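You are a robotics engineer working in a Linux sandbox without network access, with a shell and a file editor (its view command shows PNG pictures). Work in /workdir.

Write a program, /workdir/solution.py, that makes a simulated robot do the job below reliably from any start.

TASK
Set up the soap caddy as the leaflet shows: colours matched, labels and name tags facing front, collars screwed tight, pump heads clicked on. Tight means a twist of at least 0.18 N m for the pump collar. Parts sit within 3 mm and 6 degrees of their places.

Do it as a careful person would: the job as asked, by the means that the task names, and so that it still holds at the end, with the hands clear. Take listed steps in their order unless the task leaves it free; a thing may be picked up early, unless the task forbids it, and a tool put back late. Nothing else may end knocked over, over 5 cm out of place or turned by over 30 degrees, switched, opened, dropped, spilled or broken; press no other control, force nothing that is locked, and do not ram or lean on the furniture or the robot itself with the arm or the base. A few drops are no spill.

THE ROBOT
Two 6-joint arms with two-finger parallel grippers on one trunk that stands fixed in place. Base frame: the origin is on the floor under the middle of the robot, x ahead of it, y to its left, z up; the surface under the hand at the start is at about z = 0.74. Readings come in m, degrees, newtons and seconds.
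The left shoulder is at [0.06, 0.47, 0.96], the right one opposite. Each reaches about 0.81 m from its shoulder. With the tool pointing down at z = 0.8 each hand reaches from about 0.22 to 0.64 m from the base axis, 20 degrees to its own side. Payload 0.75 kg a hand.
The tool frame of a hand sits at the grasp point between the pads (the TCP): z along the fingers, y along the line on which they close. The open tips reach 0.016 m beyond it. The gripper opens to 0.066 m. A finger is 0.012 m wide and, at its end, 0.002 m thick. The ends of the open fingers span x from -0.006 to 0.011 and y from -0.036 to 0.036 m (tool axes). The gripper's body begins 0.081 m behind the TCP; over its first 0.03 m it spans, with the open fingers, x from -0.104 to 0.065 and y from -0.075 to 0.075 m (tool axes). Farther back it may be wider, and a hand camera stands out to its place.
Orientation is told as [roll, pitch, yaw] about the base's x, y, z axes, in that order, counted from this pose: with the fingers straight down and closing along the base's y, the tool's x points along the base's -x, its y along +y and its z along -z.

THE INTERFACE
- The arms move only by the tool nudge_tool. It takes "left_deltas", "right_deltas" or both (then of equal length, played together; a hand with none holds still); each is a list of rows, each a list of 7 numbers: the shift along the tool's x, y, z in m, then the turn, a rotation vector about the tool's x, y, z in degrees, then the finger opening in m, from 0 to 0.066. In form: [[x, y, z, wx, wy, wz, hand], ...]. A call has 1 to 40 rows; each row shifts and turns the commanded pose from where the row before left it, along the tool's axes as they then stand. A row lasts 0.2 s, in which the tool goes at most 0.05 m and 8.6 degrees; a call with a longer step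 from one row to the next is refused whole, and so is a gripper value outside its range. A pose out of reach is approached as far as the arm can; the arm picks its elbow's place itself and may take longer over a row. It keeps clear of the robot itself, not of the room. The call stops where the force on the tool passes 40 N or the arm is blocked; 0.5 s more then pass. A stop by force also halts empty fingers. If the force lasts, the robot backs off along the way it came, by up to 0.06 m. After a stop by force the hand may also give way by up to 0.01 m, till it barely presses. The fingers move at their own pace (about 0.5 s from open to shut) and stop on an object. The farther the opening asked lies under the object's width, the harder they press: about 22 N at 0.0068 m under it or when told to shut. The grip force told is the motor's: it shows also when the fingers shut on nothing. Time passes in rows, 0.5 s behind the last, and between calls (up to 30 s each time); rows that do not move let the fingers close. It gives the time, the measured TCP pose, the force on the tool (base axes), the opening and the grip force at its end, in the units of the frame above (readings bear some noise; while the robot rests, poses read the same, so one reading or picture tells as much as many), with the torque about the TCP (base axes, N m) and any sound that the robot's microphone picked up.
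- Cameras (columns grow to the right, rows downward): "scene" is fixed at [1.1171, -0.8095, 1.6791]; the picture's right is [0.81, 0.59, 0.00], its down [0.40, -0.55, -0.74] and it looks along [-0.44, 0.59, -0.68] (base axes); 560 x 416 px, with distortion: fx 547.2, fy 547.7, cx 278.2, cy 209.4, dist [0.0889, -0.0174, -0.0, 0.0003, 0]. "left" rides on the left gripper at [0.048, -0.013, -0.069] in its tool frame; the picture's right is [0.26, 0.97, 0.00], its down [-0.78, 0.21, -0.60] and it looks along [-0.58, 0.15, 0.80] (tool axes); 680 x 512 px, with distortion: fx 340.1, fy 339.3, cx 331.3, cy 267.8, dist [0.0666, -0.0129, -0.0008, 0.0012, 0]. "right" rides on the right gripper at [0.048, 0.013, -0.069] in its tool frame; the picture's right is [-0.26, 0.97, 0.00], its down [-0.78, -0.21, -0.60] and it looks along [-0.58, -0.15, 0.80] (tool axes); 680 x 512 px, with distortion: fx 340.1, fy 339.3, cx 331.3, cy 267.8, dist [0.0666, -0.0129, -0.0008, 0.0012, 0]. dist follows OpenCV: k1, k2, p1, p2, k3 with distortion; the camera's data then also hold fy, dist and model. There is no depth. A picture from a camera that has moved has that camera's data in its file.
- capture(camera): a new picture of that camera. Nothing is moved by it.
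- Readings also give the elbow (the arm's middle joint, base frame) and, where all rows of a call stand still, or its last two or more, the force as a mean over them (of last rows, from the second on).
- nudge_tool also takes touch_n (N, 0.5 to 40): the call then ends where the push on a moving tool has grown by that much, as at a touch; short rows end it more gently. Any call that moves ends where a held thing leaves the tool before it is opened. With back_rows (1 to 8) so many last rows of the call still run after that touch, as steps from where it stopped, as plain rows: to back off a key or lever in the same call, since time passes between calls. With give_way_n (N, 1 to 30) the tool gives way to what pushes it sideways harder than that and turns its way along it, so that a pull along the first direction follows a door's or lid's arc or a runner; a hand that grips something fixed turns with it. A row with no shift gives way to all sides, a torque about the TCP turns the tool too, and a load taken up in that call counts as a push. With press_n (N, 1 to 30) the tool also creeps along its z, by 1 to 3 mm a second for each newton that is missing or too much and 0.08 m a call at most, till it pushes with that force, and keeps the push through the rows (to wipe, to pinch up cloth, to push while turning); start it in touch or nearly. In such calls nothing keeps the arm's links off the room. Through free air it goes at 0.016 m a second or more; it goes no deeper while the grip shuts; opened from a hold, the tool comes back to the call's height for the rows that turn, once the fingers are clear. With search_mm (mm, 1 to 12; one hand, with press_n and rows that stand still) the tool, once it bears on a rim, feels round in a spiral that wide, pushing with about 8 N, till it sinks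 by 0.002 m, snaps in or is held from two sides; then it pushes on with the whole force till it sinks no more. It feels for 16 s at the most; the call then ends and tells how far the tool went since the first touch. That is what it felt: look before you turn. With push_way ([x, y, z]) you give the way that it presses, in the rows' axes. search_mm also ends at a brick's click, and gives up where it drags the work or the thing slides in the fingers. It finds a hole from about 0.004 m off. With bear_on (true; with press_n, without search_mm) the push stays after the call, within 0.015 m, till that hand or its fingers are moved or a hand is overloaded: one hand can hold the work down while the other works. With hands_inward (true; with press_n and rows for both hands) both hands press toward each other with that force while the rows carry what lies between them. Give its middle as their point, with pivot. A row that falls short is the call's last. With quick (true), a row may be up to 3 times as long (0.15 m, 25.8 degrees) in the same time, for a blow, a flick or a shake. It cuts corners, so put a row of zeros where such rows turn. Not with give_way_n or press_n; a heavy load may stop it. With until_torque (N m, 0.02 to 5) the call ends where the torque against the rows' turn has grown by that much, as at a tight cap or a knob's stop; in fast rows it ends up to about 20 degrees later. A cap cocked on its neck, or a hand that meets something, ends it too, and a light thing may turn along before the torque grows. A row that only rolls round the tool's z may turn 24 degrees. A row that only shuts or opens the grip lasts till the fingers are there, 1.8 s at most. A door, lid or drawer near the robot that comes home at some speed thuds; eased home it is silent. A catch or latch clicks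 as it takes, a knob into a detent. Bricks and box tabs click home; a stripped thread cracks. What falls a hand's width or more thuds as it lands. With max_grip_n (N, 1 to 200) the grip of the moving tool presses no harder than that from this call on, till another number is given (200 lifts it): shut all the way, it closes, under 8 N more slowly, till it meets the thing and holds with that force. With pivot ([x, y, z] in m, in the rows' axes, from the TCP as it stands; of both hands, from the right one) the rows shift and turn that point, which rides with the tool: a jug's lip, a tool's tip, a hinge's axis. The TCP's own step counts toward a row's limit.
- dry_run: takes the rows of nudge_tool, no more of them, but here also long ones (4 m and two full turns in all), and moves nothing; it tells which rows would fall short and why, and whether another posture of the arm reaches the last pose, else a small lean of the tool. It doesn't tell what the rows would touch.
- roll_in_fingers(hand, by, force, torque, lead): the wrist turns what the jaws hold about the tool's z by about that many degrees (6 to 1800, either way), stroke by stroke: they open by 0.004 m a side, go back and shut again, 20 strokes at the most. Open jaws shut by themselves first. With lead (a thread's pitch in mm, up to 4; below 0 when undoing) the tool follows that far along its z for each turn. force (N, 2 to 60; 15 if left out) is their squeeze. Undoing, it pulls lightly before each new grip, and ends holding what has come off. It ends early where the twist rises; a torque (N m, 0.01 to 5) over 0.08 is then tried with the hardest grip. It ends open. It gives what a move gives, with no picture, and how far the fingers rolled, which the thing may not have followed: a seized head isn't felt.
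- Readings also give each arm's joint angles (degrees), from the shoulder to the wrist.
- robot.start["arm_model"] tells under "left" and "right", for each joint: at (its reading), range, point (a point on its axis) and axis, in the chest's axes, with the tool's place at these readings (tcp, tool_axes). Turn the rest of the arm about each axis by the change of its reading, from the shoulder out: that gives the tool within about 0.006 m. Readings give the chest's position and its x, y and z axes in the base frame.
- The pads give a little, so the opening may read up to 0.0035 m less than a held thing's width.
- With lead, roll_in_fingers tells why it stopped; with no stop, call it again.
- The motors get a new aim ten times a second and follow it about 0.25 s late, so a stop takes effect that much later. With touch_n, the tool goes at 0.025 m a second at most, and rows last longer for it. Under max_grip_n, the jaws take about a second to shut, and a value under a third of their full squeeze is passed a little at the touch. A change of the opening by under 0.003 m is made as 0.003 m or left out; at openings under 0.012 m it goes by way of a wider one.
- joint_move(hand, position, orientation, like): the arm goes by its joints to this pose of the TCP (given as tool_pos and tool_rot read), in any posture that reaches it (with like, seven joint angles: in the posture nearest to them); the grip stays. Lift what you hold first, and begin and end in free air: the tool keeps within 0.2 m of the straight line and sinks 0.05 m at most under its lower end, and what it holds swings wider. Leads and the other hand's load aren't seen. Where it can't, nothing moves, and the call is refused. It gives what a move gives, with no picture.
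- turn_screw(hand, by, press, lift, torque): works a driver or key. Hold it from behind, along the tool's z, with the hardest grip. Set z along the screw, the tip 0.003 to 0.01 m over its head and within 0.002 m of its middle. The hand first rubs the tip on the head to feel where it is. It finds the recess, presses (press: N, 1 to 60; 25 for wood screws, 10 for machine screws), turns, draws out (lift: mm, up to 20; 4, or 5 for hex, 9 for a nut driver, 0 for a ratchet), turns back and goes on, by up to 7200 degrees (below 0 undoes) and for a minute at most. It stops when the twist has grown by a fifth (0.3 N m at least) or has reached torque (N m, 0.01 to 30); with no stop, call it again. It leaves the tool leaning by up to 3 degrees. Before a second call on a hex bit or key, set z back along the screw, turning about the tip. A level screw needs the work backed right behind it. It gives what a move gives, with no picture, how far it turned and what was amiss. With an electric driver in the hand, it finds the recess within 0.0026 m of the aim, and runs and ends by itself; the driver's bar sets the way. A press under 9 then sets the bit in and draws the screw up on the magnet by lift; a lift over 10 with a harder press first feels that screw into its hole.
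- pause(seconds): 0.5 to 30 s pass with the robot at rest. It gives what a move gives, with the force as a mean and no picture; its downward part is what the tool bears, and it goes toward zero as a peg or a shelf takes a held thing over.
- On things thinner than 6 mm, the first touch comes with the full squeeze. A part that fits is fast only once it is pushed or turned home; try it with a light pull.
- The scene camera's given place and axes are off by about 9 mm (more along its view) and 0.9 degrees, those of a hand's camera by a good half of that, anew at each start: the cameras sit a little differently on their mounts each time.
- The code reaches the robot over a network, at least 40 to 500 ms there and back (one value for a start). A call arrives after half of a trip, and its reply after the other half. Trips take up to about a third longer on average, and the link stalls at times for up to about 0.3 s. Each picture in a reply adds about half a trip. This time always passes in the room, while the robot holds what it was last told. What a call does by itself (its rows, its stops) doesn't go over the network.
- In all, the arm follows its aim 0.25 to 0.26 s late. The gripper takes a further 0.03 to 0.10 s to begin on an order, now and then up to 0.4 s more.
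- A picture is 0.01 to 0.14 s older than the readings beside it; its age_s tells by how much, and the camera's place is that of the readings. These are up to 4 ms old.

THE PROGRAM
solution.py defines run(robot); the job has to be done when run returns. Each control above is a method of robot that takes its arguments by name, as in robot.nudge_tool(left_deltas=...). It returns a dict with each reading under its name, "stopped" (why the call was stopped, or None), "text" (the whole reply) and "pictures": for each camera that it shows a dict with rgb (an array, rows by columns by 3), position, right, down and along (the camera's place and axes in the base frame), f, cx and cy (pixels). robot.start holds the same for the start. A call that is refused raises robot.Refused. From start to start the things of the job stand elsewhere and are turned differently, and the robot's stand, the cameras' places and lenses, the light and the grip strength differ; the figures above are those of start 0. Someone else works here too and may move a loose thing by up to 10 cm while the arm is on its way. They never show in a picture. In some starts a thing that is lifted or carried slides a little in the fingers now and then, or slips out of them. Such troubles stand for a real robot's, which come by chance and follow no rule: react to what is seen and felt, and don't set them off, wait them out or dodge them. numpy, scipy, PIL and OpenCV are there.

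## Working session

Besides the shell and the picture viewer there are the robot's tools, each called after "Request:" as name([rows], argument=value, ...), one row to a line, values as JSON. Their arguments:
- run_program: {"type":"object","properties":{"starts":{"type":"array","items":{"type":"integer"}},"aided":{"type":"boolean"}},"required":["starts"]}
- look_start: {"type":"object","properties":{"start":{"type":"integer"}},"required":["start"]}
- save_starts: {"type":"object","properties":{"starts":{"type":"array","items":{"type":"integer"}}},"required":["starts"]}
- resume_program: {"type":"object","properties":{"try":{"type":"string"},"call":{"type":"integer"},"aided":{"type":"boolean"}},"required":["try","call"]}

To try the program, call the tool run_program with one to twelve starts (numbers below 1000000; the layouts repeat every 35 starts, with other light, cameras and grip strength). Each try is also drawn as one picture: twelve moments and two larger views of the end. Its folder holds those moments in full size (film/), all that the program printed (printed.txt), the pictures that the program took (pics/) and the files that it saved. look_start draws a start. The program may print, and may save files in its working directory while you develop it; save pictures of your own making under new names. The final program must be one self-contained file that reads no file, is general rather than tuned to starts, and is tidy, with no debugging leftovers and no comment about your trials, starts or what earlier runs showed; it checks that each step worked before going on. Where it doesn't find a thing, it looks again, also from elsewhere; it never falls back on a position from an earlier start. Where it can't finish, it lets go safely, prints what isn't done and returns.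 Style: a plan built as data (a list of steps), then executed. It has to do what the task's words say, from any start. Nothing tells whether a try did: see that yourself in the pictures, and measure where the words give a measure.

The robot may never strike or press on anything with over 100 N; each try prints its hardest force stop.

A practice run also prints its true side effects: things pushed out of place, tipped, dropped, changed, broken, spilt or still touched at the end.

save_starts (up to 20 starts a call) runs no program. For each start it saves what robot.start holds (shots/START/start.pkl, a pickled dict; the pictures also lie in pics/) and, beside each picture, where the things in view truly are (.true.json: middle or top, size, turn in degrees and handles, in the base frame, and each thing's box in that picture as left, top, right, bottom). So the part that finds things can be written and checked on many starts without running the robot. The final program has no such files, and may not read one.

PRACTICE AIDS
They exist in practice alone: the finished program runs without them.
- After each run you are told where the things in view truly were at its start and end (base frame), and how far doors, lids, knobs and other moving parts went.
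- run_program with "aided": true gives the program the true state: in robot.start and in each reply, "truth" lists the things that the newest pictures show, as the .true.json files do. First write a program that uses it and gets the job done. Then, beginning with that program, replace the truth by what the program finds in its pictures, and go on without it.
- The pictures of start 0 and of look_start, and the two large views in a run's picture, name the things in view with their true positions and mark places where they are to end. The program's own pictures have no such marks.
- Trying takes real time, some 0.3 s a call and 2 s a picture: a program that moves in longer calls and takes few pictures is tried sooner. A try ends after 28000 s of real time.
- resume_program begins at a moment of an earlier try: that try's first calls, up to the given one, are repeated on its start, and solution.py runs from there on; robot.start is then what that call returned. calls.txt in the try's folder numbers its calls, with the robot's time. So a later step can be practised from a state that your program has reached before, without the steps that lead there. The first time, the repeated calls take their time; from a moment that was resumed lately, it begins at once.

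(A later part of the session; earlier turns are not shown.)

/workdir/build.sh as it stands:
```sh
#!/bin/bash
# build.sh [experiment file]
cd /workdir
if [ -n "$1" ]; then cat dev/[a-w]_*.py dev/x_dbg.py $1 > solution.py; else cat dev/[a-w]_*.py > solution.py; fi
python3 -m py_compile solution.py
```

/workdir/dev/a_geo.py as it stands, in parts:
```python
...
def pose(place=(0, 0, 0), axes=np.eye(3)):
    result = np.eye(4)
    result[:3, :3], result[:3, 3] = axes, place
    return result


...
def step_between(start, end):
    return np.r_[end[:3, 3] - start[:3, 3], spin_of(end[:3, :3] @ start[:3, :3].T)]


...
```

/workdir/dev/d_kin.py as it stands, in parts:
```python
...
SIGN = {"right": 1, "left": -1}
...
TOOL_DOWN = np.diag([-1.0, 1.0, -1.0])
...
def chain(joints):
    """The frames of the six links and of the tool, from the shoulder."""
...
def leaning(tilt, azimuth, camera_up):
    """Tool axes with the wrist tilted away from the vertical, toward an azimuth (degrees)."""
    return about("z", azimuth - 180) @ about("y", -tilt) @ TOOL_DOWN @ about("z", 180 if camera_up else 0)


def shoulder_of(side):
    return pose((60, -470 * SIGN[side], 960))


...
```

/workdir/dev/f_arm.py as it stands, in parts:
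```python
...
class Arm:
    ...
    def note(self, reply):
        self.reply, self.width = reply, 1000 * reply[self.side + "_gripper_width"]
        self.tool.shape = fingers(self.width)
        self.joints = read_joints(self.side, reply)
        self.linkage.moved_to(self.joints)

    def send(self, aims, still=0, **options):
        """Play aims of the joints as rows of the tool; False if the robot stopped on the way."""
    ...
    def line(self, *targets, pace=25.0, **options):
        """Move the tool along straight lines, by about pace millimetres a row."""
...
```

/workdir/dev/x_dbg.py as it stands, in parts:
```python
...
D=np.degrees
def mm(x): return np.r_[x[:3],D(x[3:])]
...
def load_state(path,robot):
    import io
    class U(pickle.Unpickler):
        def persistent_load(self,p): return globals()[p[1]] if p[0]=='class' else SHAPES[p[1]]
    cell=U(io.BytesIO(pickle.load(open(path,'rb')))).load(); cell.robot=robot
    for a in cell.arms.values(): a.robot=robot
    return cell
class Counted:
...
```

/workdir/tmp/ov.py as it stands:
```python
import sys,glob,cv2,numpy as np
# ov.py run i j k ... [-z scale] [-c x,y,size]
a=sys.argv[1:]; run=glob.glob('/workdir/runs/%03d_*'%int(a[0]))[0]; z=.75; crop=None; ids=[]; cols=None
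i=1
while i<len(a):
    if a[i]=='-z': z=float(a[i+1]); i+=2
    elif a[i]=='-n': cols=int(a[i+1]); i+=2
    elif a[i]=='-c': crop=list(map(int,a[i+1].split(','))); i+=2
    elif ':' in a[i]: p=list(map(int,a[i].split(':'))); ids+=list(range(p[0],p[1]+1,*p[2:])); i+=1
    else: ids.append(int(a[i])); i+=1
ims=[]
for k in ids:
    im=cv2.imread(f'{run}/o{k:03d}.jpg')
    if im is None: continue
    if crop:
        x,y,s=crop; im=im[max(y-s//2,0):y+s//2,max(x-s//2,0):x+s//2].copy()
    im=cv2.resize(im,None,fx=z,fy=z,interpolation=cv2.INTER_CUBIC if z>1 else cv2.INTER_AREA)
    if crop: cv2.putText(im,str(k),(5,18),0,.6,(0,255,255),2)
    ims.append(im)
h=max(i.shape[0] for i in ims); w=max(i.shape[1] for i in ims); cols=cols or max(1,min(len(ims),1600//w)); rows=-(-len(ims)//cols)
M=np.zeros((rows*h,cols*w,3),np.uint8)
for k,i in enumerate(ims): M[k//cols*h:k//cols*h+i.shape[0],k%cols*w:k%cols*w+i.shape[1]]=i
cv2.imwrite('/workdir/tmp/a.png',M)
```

```bash
cd /workdir && cat runs/013_start7/printed.txt | head -40; python3 tmp/ov.py 13 12:20 -z .75 -n 3
```

```text
   look 1 a tool [-0.92  3.25  1.44  1.23 -2.44 -2.23]  0.3s
   look 2 b tool [ 0.4   0.04 -0.87  0.05  0.05 -0.12] orange clip:0.48 0.2s
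   look 3 c tool [ 0.68 -0.94 -0.5   0.2   0.27  0.2 ] orange clip:0.50 0.2s
   look 4 d tool [-1.18 -0.55 -1.61  0.05 -0.21 -0.  ] pump:0.03 0.4s
   look 5 e tool [-0.58  0.14  0.41  0.06  0.12 -0.09]  0.2s
   look 6 a tool [ 3.95  0.17 -0.84  2.14 -0.94 -1.23] pump:0.00 0.7s
   look 7 b tool [ 0.29  0.85 -0.05 -0.09 -0.06  0.05]  0.2s
   look 8 c tool [-0.13  0.71  0.02 -0.26  0.18 -0.31]  0.2s
   look 9 d tool [ 0.31  0.24 -1.23  0.07  0.01  0.28]  0.2s
   look 10 e tool [0.23 0.5  0.1  0.06 0.12 0.27]  0.2s
SAVED s0 call 22
   look 11 hover tool [-1.54  0.46  0.7   0.13 -0.05 -0.06] purple bottle:0.49 0.2s
   look 12 hover tool [0.15 0.78 0.04 0.06 0.02 0.06]  0.1s
   creep 18 [ 0.11 -0.02  0.81  0.06  0.12 -0.23] [0 0 0 0 0 0] [ 0.25  0.15  0.11  0.07  0.07 -0.15]
   creep 12 [ 0.18  0.52  0.24  0.   -0.01  0.22] [0 0 0 0 0 0] [ 0.25  0.12  0.21 -0.07  0.02  0.18]
   look 13 hover tool [-0.21  0.15  0.24  0.    0.05  0.02] orange tag:0.41 0.2s
   creep 5 [-0.47 -0.3  -0.33  0.01 -0.04  0.3 ] [0 0 0 0 0 1] [ 0.29  0.2  -0.01 -0.18  0.21  0.51]
   creep 1 [ 0.04  0.33  0.39  0.16 -0.04 -0.27] [0 0 0 0 0 0] [ 0.21  0.26 -0.05  0.11  0.31  0.01]
   creep 0 [-0.19  0.64  0.78 -0.16  0.27  0.12] [0 0 0 0 0 1] [ 0.19  0.28  0.12 -0.27  0.02  0.23]
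   creep 0 [ 0.03  0.78  1.   -0.11  0.26  0.1 ] [0 0 0 1 0 1] [ 0.23  0.26  0.16 -0.59  0.09  0.64]
   creep 0 [ 0.41  0.15  1.71 -0.36 -0.   -0.02] [0 0 0 0 0 0] [ 0.11  0.36  0.08 -0.07  0.25  0.21]
   creep 0 [ 0.31  0.17  1.8  -0.36 -0.   -0.05] [0 0 0 0 0 0] [ 0.22  0.28  0.11 -0.04  0.41  0.26]
   creep 0 [-0.97  0.17  1.6  -0.56  0.26  0.04] [0 0 0 0 0 0] [ 0.12  0.28  0.15 -0.05  0.18  0.34]
   creep 0 [-0.1   1.93  2.44 -0.13 -0.08 -0.19] [0 0 0 0 1 0] [ 0.1   0.28  0.11 -0.45 -0.39  0.47]
   creep 0 [-1.5   0.35 -1.01 -0.19 -0.6   0.28] [0 0 1 0 0 0] [ 0.23  0.29  0.6  -1.08  0.02  1.45]
   look 14 at tool [-0.3   0.45  0.41  0.07 -0.08  0.02]  0.1s
t=59.0 F=[-1.7 -0.5 -0.4] M=[ 0.03 -0.01  0.01] w=23.0/26.9
   look 15 gripped tool [ 0.13 -0.17 -0.01 -0.03 -0.   -0.01] orange bottle:0.77 0.1s
[-1.6   3.42  0.7  -1.08 -0.07 -2.36]
t=61.2 F=[ 0.7 -0.7 -3.2] M=[ 0.05 -0.13  0.05] w=23.0/26.8
   look 16 lifted tool [ 0.16  0.17  0.23  0.07 -0.04 -0.  ] orange bottle:0.74 0.2s
[-1.74  4.11  0.71 -1.35 -0.15 -2.71]
   look 17 over tool [-0.72 -0.81 -0.22  0.03 -0.03  0.1 ] orange bottle:0.69 0.2s
[-1.65  4.16  0.87 -1.47 -0.05 -2.55]
   creep 20 [ 1.72 -0.73  0.67  0.14 -0.69 -0.71] [0 0 0 1 0 0] [-0.16  0.44  1.03  0.37  0.05 -0.35]
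   creep 14 [-1.84  0.   -1.8   0.63 -0.18 -0.16] [0 0 0 0 0 0] [-0.19  0.42  0.84  0.1   0.04 -0.26]
   look 18 over tool [-0.07 -0.09 -0.05  0.    0.02 -0.01] orange bottle:0.72 0.2s
   creep 9 [-0.38 -0.46 -0.43  0.77 -0.68  0.36] [0 0 0 0 0 0] [-0.13  0.36  0.94 -0.07 -0.14  0.14]
   creep 5 [-0.61 -0.26 -0.59  1.22 -0.73 -0.3 ] [0 0 0 0 0 1] [-0.12  0.56  0.5  -0.08  0.29  0.14]
   creep 3 [ 0.37 -0.98 -1.85  1.04 -0.93  0.26] [0 0 0 0 0 1] [-0.06  0.36  0.59 -0.04 -0.02  0.12]
```

View /workdir/tmp/a.png

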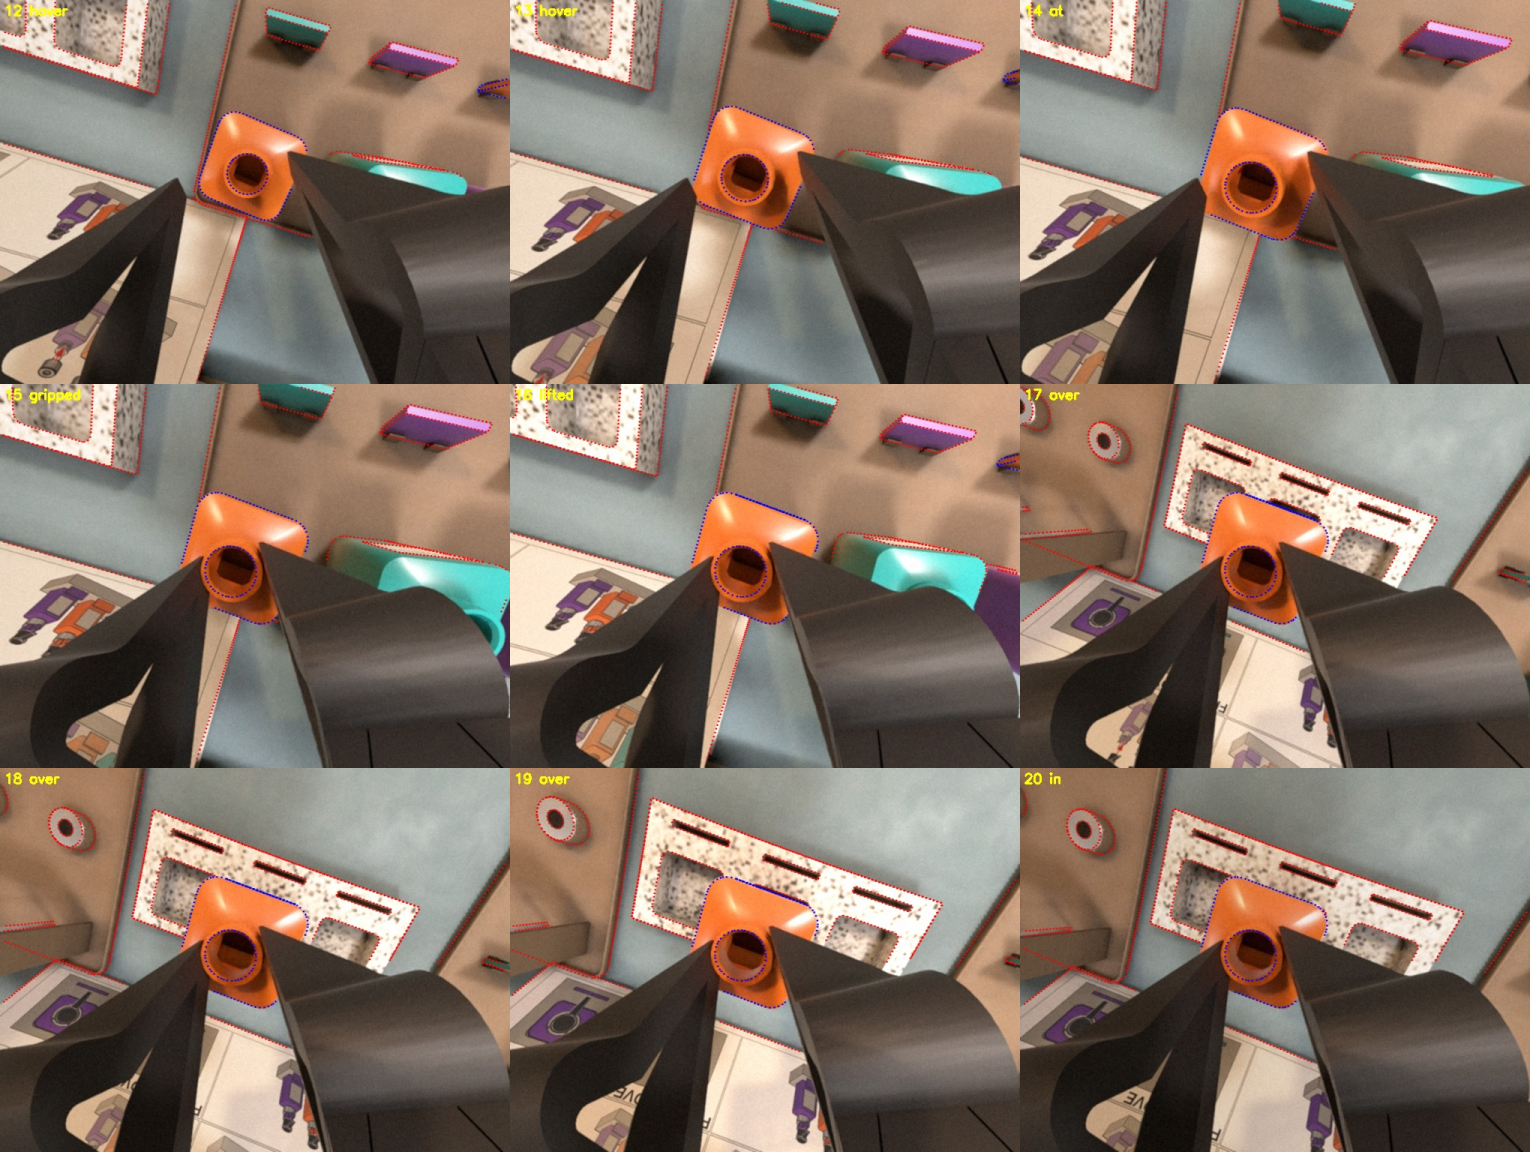

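```bash
cd /workdir && cat > exp/e10.py <<'E'
def jm(self,aim):
    self.aim=aim
    tool, sign = shoulder_of(self.side) @ chain(self.aim)[6], SIGN[self.side]
    self.note(self.robot.joint_move(hand=self.side, position=(tool[:3, 3] / 1000).tolist(),
            orientation=Rotation.from_matrix(tool[:3, :3] @ TOOL_DOWN).as_euler("xyz", degrees=True).tolist(),
            like=np.insert(np.degrees(self.aim) * [sign, 1, 1, sign, 1, sign], 2, 0).tolist()))
def run(robot):
    robot=Counted(robot); cell=load_state('/workdir/runs/013_start7/s0.pkl',robot); R=cell.arms['right']
    R.line(pose((40,-200,260),leaning(20,200,1))); out=[]
    d=np.radians([1,1,-1,1,1,1]); c0=R.aim.copy()
    for mode,s,n in(('row',.05,14),('row',.2,14),('row',.6,12),('4row',.2,14),('still',.2,14),('touch',.2,12),('jm',.2,12)):
        R.send([c0-3*d],still=0); R.send([c0],still=1); E=[]
        for k in range(n):
            aim=c0+d*s*(k+1)
            if mode=='row': R.send([aim],still=1)
            if mode=='still': R.send([aim],still=8)
            if mode=='4row': R.send([aim-d*s*f for f in(.75,.5,.25,0)],still=1)
            if mode=='touch': R.send([aim],still=1,touch_n=35)
            if mode=='jm': jm(R,aim)
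            E.append(np.r_[D(R.joints-aim),mm(step_between(chain(aim)[6],chain(R.joints)[6]))])
        E=np.array(E); print(mode,s,R.reply['time']); print(E)
E
./build.sh exp/e10.py
```

```text
(no output)
```

Request:
resume_program(try="013_start7", call=22)

```text
start 7: the program ran to its end; ended at 190 s after 107 calls; force stops 0; side effects: none; picture: runs/014_start7/film.png
truly, at the start (base frame, m): square pump bottle middle [0.429, -0.317, 0.803], turned 98.0 degrees; name tag middle [0.524, -0.232, 0.762], turned 90.0 degrees; dip tube pump middle [0.41, 0.191, 0.819], turned 90.0 degrees; lock clip middle [0.605, -0.403, 0.75], turned 90.0 degrees; square pump bottle middle [0.429, -0.232, 0.803], turned 84.0 degrees; name tag middle [0.523, -0.402, 0.762], turned 90.0 degrees; dip tube pump middle [0.41, 0.263, 0.819], turned 90.0 degrees; lock clip middle [0.606, -0.318, 0.75], turned 90.0 degrees; square pump bottle middle [0.428, -0.402, 0.803], turned 94.0 degrees; name tag middle [0.524, -0.317, 0.762], turned 90.0 degrees; dip tube pump middle [0.411, 0.335, 0.819], turned 90.0 degrees; lock clip middle [0.606, -0.233, 0.75], turned 90.0 degrees; pump collar middle [0.507, 0.178, 0.752], turned 90.0 degrees; press-on pump head middle [0.6, 0.181, 0.754], turned 105.0 degrees; pump collar middle [0.507, 0.263, 0.752], turned 90.0 degrees; press-on pump head middle [0.601, 0.26, 0.754], turned 80.0 degrees
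truly, at the end (base frame, m): square pump bottle middle [0.429, -0.317, 0.803], turned 98.0 degrees; name tag middle [0.524, -0.232, 0.762], turned 90.0 degrees; dip tube pump middle [0.41, 0.191, 0.819], turned 90.0 degrees; lock clip middle [0.605, -0.403, 0.75], turned 90.0 degrees; square pump bottle middle [0.429, -0.232, 0.803], turned 84.0 degrees; name tag middle [0.523, -0.402, 0.762], turned 90.0 degrees; dip tube pump middle [0.41, 0.263, 0.819], turned 90.0 degrees; lock clip middle [0.606, -0.318, 0.75], turned 90.0 degrees; square pump bottle middle [0.428, -0.402, 0.803], turned 94.0 degrees; name tag middle [0.524, -0.317, 0.762], turned 90.0 degrees; dip tube pump middle [0.411, 0.335, 0.819], turned 90.0 degrees; lock clip middle [0.606, -0.233, 0.75], turned 90.0 degrees; pump collar middle [0.507, 0.178, 0.752], turned 90.0 degrees; press-on pump head middle [0.6, 0.181, 0.754], turned 105.0 degrees; pump collar middle [0.507, 0.263, 0.752], turned 90.0 degrees; press-on pump head middle [0.601, 0.26, 0.754], turned 80.0 degrees
  0.33  0.89 -0.27 -0.01 -0.38 -0.35 -5.45 -8.47 -0.96  0.85 -0.02]
 [-0.26  0.15  1.07 -0.46 -0.22 -0.22 -0.76 -4.92 -7.77 -0.97  0.6  -0.  ]
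 [-0.31  0.42  0.87 -0.34  0.06 -0.31 -0.68 -4.95 -9.17 -1.07  0.93  0.01]
 [-0.43  0.23  1.07 -0.18 -0.07 -0.35 -0.86 -5.66 -8.67 -0.89  0.92 -0.08]
 [-0.19  0.11  1.21 -0.38 -0.31 -0.14 -1.44 -4.31 -8.19 -0.89  0.65 -0.01]
 [-0.36  0.35  0.85 -0.23  0.15 -0.34 -0.86 -5.22 -8.52 -1.    0.98 -0.02]
 [-0.22  0.25  0.97 -0.43 -0.04 -0.23 -1.09 -4.62 -8.22 -1.05  0.75  0.04]
 [-0.3   0.14  1.18 -0.38 -0.28 -0.42 -0.84 -5.15 -8.22 -0.98  0.63  0.14]
 [-0.36  0.42  0.88 -0.25  0.05 -0.45 -0.55 -5.15 -9.25 -1.05  0.95  0.1 ]]
touch 0.2 175.8
[[-0.54 -0.2   1.82 -0.01 -0.68 -0.48 -1.87 -6.58 -9.04 -0.62  0.77 -0.04]
 [-0.36  0.2   1.26 -0.21 -0.13 -0.36 -1.72 -5.42 -9.64 -0.96  1.02  0.01]
 [-0.51  0.25  1.28 -0.09 -0.3  -0.42 -0.76 -6.05 -9.95 -0.82  0.97 -0.09]
 [-0.4   0.07  1.48 -0.27 -0.52 -0.42 -1.11 -5.8  -9.35 -0.88  0.71  0.05]
 [-0.47  0.25  1.09 -0.17 -0.04 -0.43 -0.86 -6.05 -9.04 -0.93  0.98 -0.05]
 [-0.21  0.06  1.29 -0.37 -0.22 -0.31 -1.95 -4.67 -8.36 -0.98  0.74  0.13]
 [-0.37 -0.07  1.47 -0.18 -0.39 -0.42 -1.78 -5.53 -8.14 -0.79  0.72  0.07]
 [-0.4   0.36  0.99 -0.08  0.04 -0.41 -1.14 -5.13 -9.46 -0.9   1.1  -0.01]
 [-0.3   0.21  1.15 -0.29 -0.16 -0.26 -1.27 -4.97 -8.88 -0.94  0.85 -0.02]
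 [-0.4   0.1   1.29 -0.1  -0.33 -0.34 -1.12 -5.29 -8.59 -0.73  0.81 -0.05]
 [-0.26  0.28  1.01 -0.31  0.09 -0.18 -1.55 -4.9  -8.81 -1.03  0.98 -0.07]
 [-0.4   0.21  1.07 -0.18 -0.06 -0.26 -0.92 -5.52 -8.42 -0.86  0.9  -0.13]]
jm 0.2 189.9
[[-0.21  0.36  0.86 -0.1  -0.14  0.02 -1.04 -3.15 -8.54 -0.61  0.9  -0.21]
 [-0.1   0.15  1.05 -0.29 -0.33 -0.18 -1.42 -2.9  -7.55 -0.74  0.59  0.11]
 [-0.15  0.03  1.2  -0.16 -0.52 -0.28 -1.48 -2.96 -7.24 -0.58  0.51  0.16]
 [-0.17  0.22  0.87 -0.07 -0.06 -0.41 -1.62 -2.92 -7.43 -0.71  0.81  0.23]
 [-0.06  0.07  1.04 -0.25 -0.27 -0.27 -1.86 -2.64 -6.85 -0.72  0.57  0.23]
 [-0.21 -0.04  1.2  -0.1  -0.44 -0.42 -1.55 -3.46 -6.75 -0.58  0.52  0.22]
 [-0.24  0.36  0.78  0.03 -0.02 -0.46 -1.16 -3.11 -8.07 -0.68  0.92  0.19]
 [-0.09  0.18  0.94 -0.19 -0.24 -0.24 -1.49 -2.55 -7.29 -0.69  0.63  0.16]
 [-0.21  0.09  1.07 -0.06 -0.42 -0.31 -1.15 -3.07 -7.09 -0.53  0.56  0.12]
 [-0.27  0.29  0.86  0.01 -0.04 -0.35 -1.22 -3.6  -8.   -0.67  0.92  0.06]
 [-0.18  0.15  1.02 -0.19 -0.23 -0.26 -1.37 -3.41 -7.4  -0.72  0.66  0.1 ]
 [-0.21  0.02  1.17 -0.06 -0.44 -0.34 -1.42 -3.33 -7.02 -0.54  0.56  0.14]]
```

```bash
cd /workdir && head -64 runs/014_start7/printed.txt
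```

```text
row 0.05 58.3
[[ 0.07  0.27  0.89 -0.05 -0.23 -0.13 -2.25 -0.68 -7.83 -0.55  0.77  0.22]
 [ 0.01  0.28  0.87 -0.1  -0.25 -0.18 -1.79 -1.23 -7.73 -0.6   0.72  0.21]
 [-0.03  0.27  0.9  -0.15 -0.29 -0.23 -1.5  -1.71 -7.84 -0.64  0.67  0.22]
 [-0.08  0.23  0.93 -0.2  -0.36 -0.28 -1.14 -2.16 -7.54 -0.66  0.57  0.23]
 [-0.06  0.23  0.96 -0.23 -0.39 -0.2  -1.19 -2.1  -7.62 -0.66  0.55  0.18]
 [-0.1   0.56  0.48  0.11  0.19 -0.25 -1.37 -1.48 -8.34 -0.6   1.1   0.11]
 [-0.14  0.53  0.49  0.06  0.19 -0.29 -1.15 -1.95 -8.04 -0.64  1.04  0.12]
 [-0.07  0.51  0.49 -0.01  0.17 -0.13 -1.31 -1.52 -7.83 -0.63  0.98  0.05]
 [-0.12  0.47  0.54 -0.06  0.11 -0.18 -1.07 -2.08 -7.73 -0.67  0.92  0.05]
 [-0.08  0.4   0.57 -0.09  0.07 -0.15 -1.25 -1.84 -7.24 -0.64  0.84  0.06]
 [-0.13  0.35  0.63 -0.14  0.01 -0.2  -1.01 -2.4  -7.14 -0.68  0.77  0.07]
 [-0.07  0.34  0.69 -0.2  -0.11 -0.14 -0.98 -2.07 -7.24 -0.68  0.67  0.09]
 [ 0.02  0.27  0.73 -0.21 -0.15 -0.08 -1.44 -1.44 -6.85 -0.64  0.62  0.12]
 [-0.02  0.24  0.77 -0.26 -0.2  -0.13 -1.18 -1.89 -6.76 -0.68  0.56  0.13]]
row 0.2 77.0
[[-0.15  0.4   0.73 -0.18 -0.26 -0.13 -0.37 -2.36 -7.94 -0.63  0.66  0.01]
 [-0.21  0.57  0.39 -0.05  0.29 -0.25 -0.6  -2.79 -7.94 -0.75  1.03  0.  ]
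 [ 0.05  0.4   0.56 -0.26  0.03 -0.02 -1.37 -1.27 -7.13 -0.74  0.72  0.09]
 [-0.13  0.19  0.76 -0.1  -0.14 -0.14 -1.13 -2.4  -6.35 -0.54  0.63  0.02]
 [-0.2   0.19  0.87 -0.02  0.09 -0.29 -1.97 -3.33 -7.26 -0.69  0.94  0.07]
 [-0.09  0.05  1.08 -0.21 -0.12 -0.14 -2.35 -3.07 -7.06 -0.74  0.74  0.07]
 [-0.24 -0.06  1.15 -0.07 -0.27 -0.24 -1.8  -3.84 -6.46 -0.56  0.64  0.01]
 [-0.08  0.37  0.74 -0.25  0.14 -0.03 -1.68 -2.85 -8.08 -0.86  0.93 -0.04]
 [-0.28  0.23  0.87 -0.09 -0.04 -0.25 -1.07 -3.98 -7.48 -0.7   0.83 -0.04]
 [-0.2   0.09  1.09 -0.3  -0.25 -0.16 -1.31 -3.98 -7.29 -0.78  0.61 -0.01]
 [-0.32  0.33  0.83 -0.15  0.03 -0.34 -0.81 -4.43 -8.21 -0.85  0.9   0.02]
 [-0.25  0.2   0.98 -0.08 -0.12 -0.26 -1.31 -3.84 -7.73 -0.7   0.82  0.01]
 [-0.02  0.09  1.16 -0.3  -0.36 -0.05 -2.04 -2.64 -7.64 -0.75  0.59  0.07]
 [-0.22  0.27  0.95 -0.21 -0.07 -0.25 -1.26 -3.94 -8.26 -0.86  0.83  0.04]]
row 0.6 93.5
[[-0.11  0.29  0.66 -0.32  0.04 -0.38 -0.98 -2.95 -6.74 -0.89  0.65  0.27]
 [-0.18  0.1   0.95 -0.4  -0.15  0.05 -1.09 -3.99 -6.66 -0.79  0.57 -0.18]
 [-0.15  0.13  0.88 -0.28 -0.07 -0.05 -1.35 -3.48 -6.57 -0.74  0.65 -0.07]
 [-0.14  0.18  0.98 -0.21 -0.24 -0.18 -1.3  -3.13 -7.52 -0.72  0.65  0.06]
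 [-0.21  0.07  1.15 -0.16 -0.34 -0.35 -1.35 -3.77 -7.38 -0.69  0.6   0.14]
 [-0.28  0.31  0.84 -0.08  0.15 -0.45 -1.4  -4.26 -8.15 -0.89  0.99  0.15]
 [-0.28  0.41  0.44  0.    0.27 -0.52 -0.5  -3.42 -6.73 -0.74  0.87  0.21]
 [-0.17  0.42  0.65  0.02  0.04 -0.46 -1.09 -2.51 -7.8  -0.7   0.86  0.27]
 [-0.17  0.2   1.04 -0.36 -0.15 -0.03 -1.15 -4.18 -8.01 -0.93  0.68 -0.11]
 [-0.34  0.05  1.13 -0.25 -0.26 -0.27 -0.5  -5.17 -7.13 -0.79  0.57 -0.06]
 [-0.32 -0.    1.35 -0.19 -0.49 -0.34 -0.75 -4.93 -7.75 -0.72  0.53  0.01]
 [-0.39  0.13  1.04 -0.08  0.03 -0.43 -0.89 -5.46 -7.4  -0.84  0.84  0.04]]
4row 0.2 120.9
[[-0.16 -0.    1.3  -0.09 -0.42 -0.24 -2.22 -3.17 -7.73 -0.59  0.69  0.11]
 [-0.16  0.38  0.76 -0.29  0.05 -0.26 -1.11 -3.42 -8.24 -0.93  0.86  0.1 ]
 [-0.34  0.22  0.87 -0.09 -0.05 -0.44 -0.87 -4.37 -7.43 -0.74  0.81  0.09]
 [-0.12  0.05  1.08 -0.28 -0.3  -0.24 -1.61 -3.19 -6.86 -0.73  0.54  0.15]
 [-0.29  0.31  0.86 -0.09 -0.02 -0.46 -1.07 -3.95 -8.16 -0.79  0.89  0.16]
 [-0.22  0.16  1.06 -0.29 -0.24 -0.38 -1.18 -4.06 -7.86 -0.87  0.66  0.18]
 [-0.14  0.29  1.1  -0.17 -0.02 -0.21 -2.36 -3.52 -9.46 -0.92  1.06  0.08]
 [-0.18  0.12  1.26 -0.38 -0.18 -0.14 -1.98 -4.55 -8.66 -0.98  0.8  -0.01]
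 [-0.33  0.02  1.41 -0.21 -0.36 -0.24 -1.64 -5.25 -8.56 -0.8   0.77 -0.07]
 [-0.15  0.3   1.16 -0.4  -0.05 -0.06 -2.02 -4.31 -9.8  -1.09  0.98 -0.05]
 [-0.26  0.39  0.89 -0.27 -0.03 -0.14 -0.86 -4.31 -9.01 -0.92  0.91 -0.11]
 [-0.19  0.22  1.07 -0.45 -0.25 -0.11 -0.91 -4.34 -8.32 -0.96  0.63 -0.04]
 [-0.23  0.45  0.81 -0.29  0.07 -0.25 -0.91 -4.11 -9.13 -1.02  0.94  0.03]
 [-0.17  0.35  0.94 -0.5  -0.13 -0.12 -0.75 -4.17 -8.78 -1.07  0.7  -0.  ]]
still 0.2 159.4
[[-0.18  0.09  1.26 -0.41 -0.23 -0.04 -1.94 -4.47 -8.44 -0.92  0.76 -0.09]
 [-0.36  0.53  0.53 -0.19  0.32 -0.14 -0.34 -4.64 -8.43 -0.9   1.08 -0.23]
 [-0.11  0.4   0.71 -0.4   0.15 -0.02 -1.25 -3.35 -8.12 -0.98  0.88 -0.07]
 [-0.27  0.2   0.92 -0.25 -0.04 -0.23 -1.1  -4.39 -7.53 -0.83  0.78 -0.03]
 [-0.22  0.09  1.14 -0.41 -0.33 -0.16 -1.03 -4.41 -7.53 -0.86  0.55 -0.01]
```

```bash
cd /workdir && cat > exp/e11.py <<'E'
def run(robot):
    robot=Counted(robot); cell=load_state('/workdir/runs/013_start7/s0.pkl',robot); R=cell.arms['right']
    R.line(pose((40,-200,260),leaning(20,200,1)))
    T0=shoulder_of('right')@chain(R.aim)[6]; T0[:3,3]=T0[:3,3].round(); rpy0=Rotation.from_matrix(T0[:3,:3]@TOOL_DOWN).as_euler('xyz',degrees=True).round()
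    def jm(v):
        r=robot.joint_move(hand='right',position=((T0[:3,3]+v[:3])/1000).tolist(),orientation=(rpy0+v[3:]).tolist())
        return np.r_[np.array(r['right_tool_pos'])*1000-T0[:3,3],np.array(r['right_tool_rot'])-rpy0], r
    print(T0[:3,3],rpy0)
    for ax,s,n,ph,back in((1,.2,14,0,15),(1,.2,14,.5,15),(5,.1,14,0,3),(5,.1,14,.25,3),(4,.1,14,0,4),(4,.1,14,.25,4)):
        e=np.eye(6)[ax]; jm(-back*e); out=[]
        for k in range(n):
            v,r=jm(e*(ph+k*s)); out.append(v)
        print('axis',ax,'phase',ph); print(ph+np.arange(n)*s); print(np.array(out).T)
    print(r['text'])
E
./build.sh exp/e11.py
```

```text
(no output)
```

Request:
resume_program(try="013_start7", call=22)

```text
start 7: the program ran to its end; ended at 129 s after 91 calls; force stops 0; side effects: none; picture: runs/015_start7/film.png
truly, at the start (base frame, m): square pump bottle middle [0.429, -0.317, 0.803], turned 98.0 degrees; name tag middle [0.524, -0.232, 0.762], turned 90.0 degrees; dip tube pump middle [0.41, 0.191, 0.819], turned 90.0 degrees; lock clip middle [0.605, -0.403, 0.75], turned 90.0 degrees; square pump bottle middle [0.429, -0.232, 0.803], turned 84.0 degrees; name tag middle [0.523, -0.402, 0.762], turned 90.0 degrees; dip tube pump middle [0.41, 0.263, 0.819], turned 90.0 degrees; lock clip middle [0.606, -0.318, 0.75], turned 90.0 degrees; square pump bottle middle [0.428, -0.402, 0.803], turned 94.0 degrees; name tag middle [0.524, -0.317, 0.762], turned 90.0 degrees; dip tube pump middle [0.411, 0.335, 0.819], turned 90.0 degrees; lock clip middle [0.606, -0.233, 0.75], turned 90.0 degrees; pump collar middle [0.507, 0.178, 0.752], turned 90.0 degrees; press-on pump head middle [0.6, 0.181, 0.754], turned 105.0 degrees; pump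 collar middle [0.507, 0.263, 0.752], turned 90.0 degrees; press-on pump head middle [0.601, 0.26, 0.754], turned 80.0 degrees
truly, at the end (base frame, m): square pump bottle middle [0.429, -0.317, 0.803], turned 98.0 degrees; name tag middle [0.524, -0.232, 0.762], turned 90.0 degrees; dip tube pump middle [0.41, 0.191, 0.819], turned 90.0 degrees; lock clip middle [0.605, -0.403, 0.75], turned 90.0 degrees; square pump bottle middle [0.429, -0.232, 0.803], turned 84.0 degrees; name tag middle [0.523, -0.402, 0.762], turned 90.0 degrees; dip tube pump middle [0.41, 0.263, 0.819], turned 90.0 degrees; lock clip middle [0.606, -0.318, 0.75], turned 90.0 degrees; square pump bottle middle [0.428, -0.402, 0.803], turned 94.0 degrees; name tag middle [0.524, -0.317, 0.762], turned 90.0 degrees; dip tube pump middle [0.411, 0.335, 0.819], turned 90.0 degrees; lock clip middle [0.606, -0.233, 0.75], turned 90.0 degrees; pump collar middle [0.507, 0.178, 0.752], turned 90.0 degrees; press-on pump head middle [0.6, 0.181, 0.754], turned 105.0 degrees; pump collar middle [0.507, 0.263, 0.752], turned 90.0 degrees; press-on pump head middle [0.601, 0.26, 0.754], turned 80.0 degrees

[0.25 0.35 0.45 0.55 0.65 0.75 0.85 0.95 1.05 1.15 1.25 1.35 1.45 1.55]
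[[ -2.4  -1.7  -1.7  -1.7  -1.7  -1.2  -1.3  -1.3  -1.3  -1.4  -2.1  -2.1  -2.   -1.9]
 [  0.    0.5   0.5   0.5   0.4   0.8   0.8   0.7   0.7   0.6   0.4   0.4   0.4   0.4]
 [ -9.2  -9.   -9.   -9.1  -9.1 -10.2 -10.3 -10.4 -10.5 -10.5 -10.8 -10.7 -10.5 -10.4]
 [  0.4   0.3   0.3   0.3   0.3   0.3   0.3   0.3   0.3   0.3   0.3   0.3   0.3   0.3]
 [ -1.5  -1.2  -1.2  -1.2  -1.2  -1.1  -1.1  -1.1  -1.1  -1.1  -1.4  -1.4  -1.4  -1.4]
 [  0.5   0.5   0.5   0.5   0.5   1.    1.    1.    1.    0.9   1.5   1.5   1.5   1.5]]
axis 4 phase 0
[0.  0.1 0.2 0.3 0.4 0.5 0.6 0.7 0.8 0.9 1.  1.1 1.2 1.3]
[[  0.2   0.2   0.1   0.    1.1   1.1   1.    0.9   0.8   0.3   0.2   0.5   0.4   0.3]
 [  0.4   0.3   0.3   0.3  -0.3  -0.3  -0.3  -0.3  -0.3  -0.4  -0.4  -0.1  -0.1  -0.2]
 [-17.7 -17.8 -17.7 -17.6 -17.2 -17.1 -17.  -16.9 -16.8 -17.2 -17.1 -17.7 -17.6 -17.5]
 [  0.1   0.1   0.1   0.1   0.3   0.3   0.3   0.3   0.3   0.3   0.3   0.2   0.2   0.2]
 [ -2.2  -2.1  -2.1  -2.1  -1.8  -1.7  -1.7  -1.7  -1.7  -1.4  -1.4  -1.2  -1.1  -1.1]
 [ -0.2  -0.2  -0.2  -0.2  -0.2  -0.2  -0.1  -0.1  -0.1  -0.1  -0.1  -0.1  -0.1  -0.1]]
axis 4 phase 0.25
[0.25 0.35 0.45 0.55 0.65 0.75 0.85 0.95 1.05 1.15 1.25 1.35 1.45 1.55]
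[[  0.9   1.2   1.1   1.    0.7   0.6   0.6   0.6   0.6   0.9   0.8   0.8   1.    0.9]
 [ -0.1   0.1   0.1   0.   -0.1  -0.1  -1.4  -1.5  -1.5  -1.2  -1.2  -1.2  -0.9  -0.8]
 [-17.6 -17.3 -17.2 -17.1 -17.6 -17.5 -17.  -16.8 -16.7 -17.2 -17.2 -17.1 -17.6 -17.5]
 [  0.3   0.3   0.3   0.3   0.2   0.2   0.5   0.5   0.5   0.4   0.4   0.4   0.4   0.4]
 [ -2.1  -2.   -2.   -1.9  -1.6  -1.6  -1.3  -1.3  -1.2  -1.   -1.   -0.9  -0.7  -0.6]
 [  0.    0.    0.    0.    0.    0.    0.    0.    0.    0.1   0.1   0.1   0.1   0.1]]
time: 128.7
left_tool_pos: [0.5315, 0.2643, 0.9756]
left_tool_rot: [1.8, 9.2, -178.0]
left_ft_force: [-0.4, -0.6, 0.1]
left_moment: [0.01, 0.01, 0.02]
left_gripper_width: 0.0659
left_finger_force: 0.1
left_joint angles: [24.5, 25.9, 0.0, 70.1, -2.6, 74.9, -153.2]
left_elbow: [0.228, 0.3928, 1.2039]
right_tool_pos: [0.5149, -0.2288, 1.0015]
right_tool_rot: [2.4, 19.4, -157.9]
right_ft_force: [5.3, 2.8, 0.4]
right_moment: [-0.09, 0.11, 0.02]
right_gripper_width: 0.0659
right_finger_force: 0.0
right_joint angles: [29.8, 18.6, 0.0, 78.2, -5.5, 64.3, -170.4]
right_elbow: [0.192, -0.394, 1.2251]
chest position: [-0.0, 0.0, 0.96]
chest axes: [[1.0, 0.0, 0.0], [0.0, 1.0, 0.0], [0.0, 0.0, 1.0]]
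```

```bash
cd /workdir && cat runs/015_start7/printed.txt | head -52
```

```text
[ 514. -228. 1019.] [   2.   20. -158.]
axis 1 phase 0
[0.  0.2 0.4 0.6 0.8 1.  1.2 1.4 1.6 1.8 2.  2.2 2.4 2.6]
[[-2.1 -1.6 -1.6 -1.6 -1.5 -1.3 -1.2 -1.1 -1.1 -1.1 -1.5 -1.5 -1.4 -1.3]
 [-1.4 -1.3 -1.3 -1.2 -1.2 -1.1 -1.  -0.9 -0.6 -0.5  0.3  0.4  0.4  0.5]
 [-7.7 -7.7 -7.6 -7.5 -7.4 -7.4 -7.3 -7.3 -7.2 -7.1 -7.6 -7.6 -7.5 -7.5]
 [ 0.   0.   0.   0.   0.   0.   0.   0.   0.   0.   0.   0.   0.   0. ]
 [-1.1 -1.1 -1.  -1.  -1.  -1.1 -1.  -1.  -1.  -1.  -1.1 -1.1 -1.1 -1. ]
 [ 0.  -0.1 -0.1 -0.1 -0.1 -0.2 -0.2 -0.2 -0.2 -0.2 -0.2 -0.2 -0.2 -0.2]]
axis 1 phase 0.5
[0.5 0.7 0.9 1.1 1.3 1.5 1.7 1.9 2.1 2.3 2.5 2.7 2.9 3.1]
[[-2.2 -2.  -1.9 -1.8 -1.7 -1.5 -1.4 -1.3 -1.3 -1.2 -1.1 -1.1 -1.6 -1.5]
 [-0.7 -0.7 -0.7 -0.7 -0.6 -0.2 -0.1 -0.1  0.   0.1  0.2  0.2  1.3  1.4]
 [-8.7 -8.4 -8.3 -8.2 -8.2 -8.  -7.9 -7.8 -7.7 -7.7 -7.7 -7.6 -7.8 -7.7]
 [ 0.   0.   0.   0.   0.   0.   0.   0.   0.   0.   0.   0.   0.   0. ]
 [-1.1 -1.1 -1.1 -1.1 -1.1 -1.1 -1.1 -1.  -1.  -1.  -1.  -1.  -1.1 -1.1]
 [ 0.   0.   0.   0.  -0.1 -0.2 -0.2 -0.2 -0.2 -0.2 -0.2 -0.1 -0.2 -0.2]]
axis 5 phase 0
[0.  0.1 0.2 0.3 0.4 0.5 0.6 0.7 0.8 0.9 1.  1.1 1.2 1.3]
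[[-1.3 -1.3 -1.3 -1.3 -1.3 -1.7 -1.7 -1.7 -1.7 -1.7 -1.3 -1.2 -1.3 -1.3]
 [ 0.7  0.7  0.7  0.6  0.6  1.   0.9  0.9  0.9  0.8  1.   1.   0.9  0.9]
 [-8.  -8.1 -8.2 -8.4 -8.5 -8.6 -8.6 -8.6 -8.6 -8.6 -9.5 -9.7 -9.8 -9.9]
 [ 0.3  0.3  0.3  0.3  0.3  0.3  0.3  0.3  0.3  0.3  0.3  0.2  0.2  0.2]
 [-1.1 -1.1 -1.1 -1.1 -1.2 -1.2 -1.2 -1.2 -1.2 -1.2 -1.1 -1.1 -1.1 -1.1]
 [ 0.2  0.2  0.2  0.2  0.2  0.8  0.8  0.8  0.8  0.8  1.2  1.2  1.2  1.2]]
axis 5 phase 0.25
[0.25 0.35 0.45 0.55 0.65 0.75 0.85 0.95 1.05 1.15 1.25 1.35 1.45 1.55]
[[ -2.4  -1.7  -1.7  -1.7  -1.7  -1.2  -1.3  -1.3  -1.3  -1.4  -2.1  -2.1  -2.   -1.9]
 [  0.    0.5   0.5   0.5   0.4   0.8   0.8   0.7   0.7   0.6   0.4   0.4   0.4   0.4]
 [ -9.2  -9.   -9.   -9.1  -9.1 -10.2 -10.3 -10.4 -10.5 -10.5 -10.8 -10.7 -10.5 -10.4]
 [  0.4   0.3   0.3   0.3   0.3   0.3   0.3   0.3   0.3   0.3   0.3   0.3   0.3   0.3]
 [ -1.5  -1.2  -1.2  -1.2  -1.2  -1.1  -1.1  -1.1  -1.1  -1.1  -1.4  -1.4  -1.4  -1.4]
 [  0.5   0.5   0.5   0.5   0.5   1.    1.    1.    1.    0.9   1.5   1.5   1.5   1.5]]
axis 4 phase 0
[0.  0.1 0.2 0.3 0.4 0.5 0.6 0.7 0.8 0.9 1.  1.1 1.2 1.3]
[[  0.2   0.2   0.1   0.    1.1   1.1   1.    0.9   0.8   0.3   0.2   0.5   0.4   0.3]
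 [  0.4   0.3   0.3   0.3  -0.3  -0.3  -0.3  -0.3  -0.3  -0.4  -0.4  -0.1  -0.1  -0.2]
 [-17.7 -17.8 -17.7 -17.6 -17.2 -17.1 -17.  -16.9 -16.8 -17.2 -17.1 -17.7 -17.6 -17.5]
 [  0.1   0.1   0.1   0.1   0.3   0.3   0.3   0.3   0.3   0.3   0.3   0.2   0.2   0.2]
 [ -2.2  -2.1  -2.1  -2.1  -1.8  -1.7  -1.7  -1.7  -1.7  -1.4  -1.4  -1.2  -1.1  -1.1]
 [ -0.2  -0.2  -0.2  -0.2  -0.2  -0.2  -0.1  -0.1  -0.1  -0.1  -0.1  -0.1  -0.1  -0.1]]
axis 4 phase 0.25
[0.25 0.35 0.45 0.55 0.65 0.75 0.85 0.95 1.05 1.15 1.25 1.35 1.45 1.55]
[[  0.9   1.2   1.1   1.    0.7   0.6   0.6   0.6   0.6   0.9   0.8   0.8   1.    0.9]
 [ -0.1   0.1   0.1   0.   -0.1  -0.1  -1.4  -1.5  -1.5  -1.2  -1.2  -1.2  -0.9  -0.8]
 [-17.6 -17.3 -17.2 -17.1 -17.6 -17.5 -17.  -16.8 -16.7 -17.2 -17.2 -17.1 -17.6 -17.5]
 [  0.3   0.3   0.3   0.3   0.2   0.2   0.5   0.5   0.5   0.4   0.4   0.4   0.4   0.4]
 [ -2.1  -2.   -2.   -1.9  -1.6  -1.6  -1.3  -1.3  -1.2  -1.   -1.   -0.9  -0.7  -0.6]
 [  0.    0.    0.    0.    0.    0.    0.    0.    0.    0.1   0.1   0.1   0.1   0.1]]
time: 128.7
left_tool_pos: [0.5315, 0.2643, 0.9756]
left_tool_rot: [1.8, 9.2, -178.0]
```

```bash
cd /workdir && cat > exp/e10.py <<'E'
def run(robot):
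    robot=Counted(robot); cell=load_state('/workdir/runs/013_start7/s0.pkl',robot); R=cell.arms['right']
    R.line(pose((40,-200,260),leaning(20,200,1))); out=[]
    d=np.radians([1,1,-1,1,1,1]); c0=R.aim.copy()
    for mode,s,n,kick in(('a',.13,10,[0,.5,0,0,0,1.5]),('b',.13,10,[0,.8,0,0,0,4]),('c',.13,10,[.5,1.5,1,.6,.8,3]),('d',.13,10,[0,0,0,0,0,8]),('e',.13,10,[0,.8,0,0,0,0])):
        R.send([c0-3*d],still=0); R.send([c0],still=1); E=[]
        for k in range(n):
            aim=c0+d*s*(k+1)
            R.send([aim-d*kick]*(2 if mode=='c' else 1)+[aim],still=1)
            E.append(np.r_[D(R.joints-aim),mm(step_between(chain(aim)[6],chain(R.joints)[6]))])
        E=np.array(E); print(mode,s,R.reply['time']); print(E.T[:6]); print('std',np.diff(E,axis=0).std(0)/1.41)
E
./build.sh exp/e10.py
```

```text
(no output)
```

Request:
resume_program(try="013_start7", call=22)

```text
start 7: the program ran to its end; ended at 119 s after 61 calls; force stops 0; side effects: none; picture: runs/016_start7/film.png
truly, at the start (base frame, m): square pump bottle middle [0.429, -0.317, 0.803], turned 98.0 degrees; name tag middle [0.524, -0.232, 0.762], turned 90.0 degrees; dip tube pump middle [0.41, 0.191, 0.819], turned 90.0 degrees; lock clip middle [0.605, -0.403, 0.75], turned 90.0 degrees; square pump bottle middle [0.429, -0.232, 0.803], turned 84.0 degrees; name tag middle [0.523, -0.402, 0.762], turned 90.0 degrees; dip tube pump middle [0.41, 0.263, 0.819], turned 90.0 degrees; lock clip middle [0.606, -0.318, 0.75], turned 90.0 degrees; square pump bottle middle [0.428, -0.402, 0.803], turned 94.0 degrees; name tag middle [0.524, -0.317, 0.762], turned 90.0 degrees; dip tube pump middle [0.411, 0.335, 0.819], turned 90.0 degrees; lock clip middle [0.606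, -0.233, 0.75], turned 90.0 degrees; pump collar middle [0.507, 0.178, 0.752], turned 90.0 degrees; press-on pump head middle [0.6, 0.181, 0.754], turned 105.0 degrees; pump collar middle [0.507, 0.263, 0.752], turned 90.0 degrees; press-on pump head middle [0.601, 0.26, 0.754], turned 80.0 degrees
truly, at the end (base frame, m): square pump bottle middle [0.429, -0.317, 0.803], turned 98.0 degrees; name tag middle [0.524, -0.232, 0.762], turned 90.0 degrees; dip tube pump middle [0.41, 0.191, 0.819], turned 90.0 degrees; lock clip middle [0.605, -0.403, 0.75], turned 90.0 degrees; square pump bottle middle [0.429, -0.232, 0.803], turned 84.0 degrees; name tag middle [0.523, -0.402, 0.762], turned 90.0 degrees; dip tube pump middle [0.41, 0.263, 0.819], turned 90.0 degrees; lock clip middle [0.606, -0.318, 0.75], turned 90.0 degrees; square pump bottle middle [0.428, -0.402, 0.803], turned 94.0 degrees; name tag middle [0.524, -0.317, 0.762], turned 90.0 degrees; dip tube pump middle [0.411, 0.335, 0.819], turned 90.0 degrees; lock clip middle [0.606, -0.233, 0.75], turned 90.0 degrees; pump collar middle [0.507, 0.178, 0.752], turned 90.0 degrees; press-on pump head middle [0.6, 0.181, 0.754], turned 105.0 degrees; pump collar middle [0.507, 0.263, 0.752], turned 90.0 degrees; press-on pump head middle [0.601, 0.26, 0.754], turned 80.0 degrees
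joint 6 at its end (1 is at the shoulder); short by 0.001 m and 8.0 degrees)']
      ! 95.4 ['right hand out of reach, approached as far as the arm can: row 1 (row 1: joint 6 at its end (1 is at the shoulder); short by 0.001 m and 8.0 degrees)']
      ! 96.4 ['right hand out of reach, approached as far as the arm can: row 1 (row 1: joint 6 at its end (1 is at the shoulder); short by 0.001 m and 8.0 degrees)']
      ! 97.4 ['right hand out of reach, approached as far as the arm can: row 1 (row 1: joint 6 at its end (1 is at the shoulder); short by 0.001 m and 8.0 degrees)']
      ! 98.3 ['right hand out of reach, approached as far as the arm can: row 1 (row 1: joint 6 at its end (1 is at the shoulder); short by 0.0 m and 8.0 degrees)']
      ! 99.3 ['right hand out of reach, approached as far as the arm can: row 1 (row 1: joint 6 at its end (1 is at the shoulder); short by 0.001 m and 8.0 degrees)']
      ! 100.3 ['right hand out of reach, approached as far as the arm can: row 1 (row 1: joint 6 at its end (1 is at the shoulder); short by 0.001 m and 8.0 degrees)']
      ! 101.3 ['right hand out of reach, approached as far as the arm can: row 1 (row 1: joint 6 at its end (1 is at the shoulder); short by 0.001 m and 8.0 degrees)']
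      ! 102.2 ['right hand out of reach, approached as far as the arm can: row 1 (row 1: joint 6 at its end (1 is at the shoulder); short by 0.001 m and 8.0 degrees)']
d 0.13 102.2
[[ 0.04  0.21  0.2   0.32  0.46  0.43  0.52  0.46  0.55  0.64]
 [ 0.33  0.21  0.08 -0.04 -0.16 -0.28 -0.45 -0.56 -0.69 -0.82]
 [ 0.66  0.8   0.93  1.11  1.21  1.34  1.57  1.72  1.88  2.09]
 [-0.25 -0.75 -1.17 -1.58 -2.01 -2.34 -2.7  -3.04 -3.46 -3.88]
 [-0.09 -0.21 -0.34 -0.47 -0.6  -0.73 -0.93 -1.07 -1.2  -1.33]
 [-4.1  -4.3  -4.41 -4.55 -4.68 -4.82 -4.93 -5.08 -5.23 -5.39]]
std [0.05 0.01 0.03 0.04 0.02 0.02 0.21 0.34 0.13 0.04 0.02 0.06]
      ! 103.4 ['right hand out of reach, approached as far as the arm can: row 1 (row 1: joint 6 at its end (1 is at the shoulder); short by 0.011 m and 1.0 degrees)']
e 0.13 118.4
[[ 4.31  4.19  4.15  4.15  4.14  4.19  4.1   3.97  4.03  3.9 ]
 [ 1.66  1.58  1.73  1.76  1.69  1.66  1.68  1.58  2.14  2.02]
 [ 0.17  0.09 -0.13 -0.01 -0.    0.1  -0.04  0.09 -0.46 -0.4 ]
 [-2.2  -1.93 -2.07 -1.91 -2.03 -2.24 -2.09 -1.88 -2.01 -1.78]
 [ 0.89  0.93  0.88  1.06  1.03  0.98  1.03  0.9   1.28  1.33]
 [-0.86 -0.98 -1.01 -0.95 -0.88 -1.01 -1.03 -1.18 -1.09 -1.24]]
std [0.05 0.14 0.15 0.13 0.1  0.07 0.48 0.28 0.67 0.13 0.13 0.06]
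```

```bash
cd /workdir && grep -v '!' runs/016_start7/printed.txt | head -24; grep -c '!' runs/016_start7/printed.txt; sed -i 's/leaning(20,200,1)/leaning(20,165,1)/' exp/e10.py; ./build.sh exp/e10.py
```

```text
a 0.13 55.6
[[-0.01 -0.01 -0.14 -0.2   0.04 -0.06  0.01 -0.11  0.02 -0.09]
 [ 0.43  0.34  0.37  0.29  0.63  0.47  0.37  0.57  0.51  0.47]
 [ 0.63  0.44  0.52  0.44  0.32  0.46  0.54  0.51  0.49  0.55]
 [-0.13  0.04 -0.08  0.09 -0.04 -0.06 -0.16 -0.01  0.06 -0.09]
 [ 0.04  0.21  0.07  0.08  0.32  0.1   0.11  0.13  0.16  0.04]
 [ 0.22 -0.21 -0.05 -0.26 -0.21  0.14 -0.05  0.12 -0.13 -0.05]]
std [0.09 0.11 0.07 0.09 0.1  0.17 0.45 0.67 0.92 0.11 0.12 0.2 ]
b 0.13 71.9
[[ 0.   -0.14 -0.27 -0.16 -0.16 -0.07 -0.   -0.11 -0.08 -0.16]
 [ 0.26  0.41  0.55  0.59  0.46  0.48  0.34  0.37  0.38  0.21]
 [ 0.69  0.42  0.5   0.31  0.43  0.46  0.59  0.62  0.66  0.8 ]
 [-0.    0.07  0.1   0.1   0.16 -0.09 -0.18 -0.03  0.03  0.06]
 [ 0.02  0.19 -0.01  0.23 -0.01  0.2   0.13  0.09  0.01 -0.05]
 [-0.24 -0.38 -0.24 -0.19 -0.4  -0.1   0.   -0.18 -0.22 -0.45]]
std [0.07 0.08 0.1  0.08 0.12 0.12 0.39 0.37 0.51 0.07 0.07 0.1 ]
c 0.13 90.0
[[-0.27 -0.09 -0.11 -0.15 -0.13 -0.04 -0.19  0.   -0.12 -0.14]
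 [ 0.42  0.31  0.28  0.28  0.26  0.16  0.15  0.51  0.56  0.44]
 [ 0.77  0.84  0.77  0.97  0.95  0.99  0.72  0.31  0.42  0.74]
 [-0.11 -0.33 -0.01 -0.13 -0.03 -0.23 -0.01 -0.34 -0.32 -0.3 ]
 [ 0.    0.11 -0.04 -0.25 -0.3  -0.1  -0.01  0.42  0.2   0.12]
 [-0.2   0.12  0.05 -0.08 -0.38 -0.2  -0.47  0.03 -0.26 -0.32]]
std [0.08 0.1  0.15 0.14 0.14 0.19 0.46 0.47 0.64 0.14 0.07 0.11]
11
```

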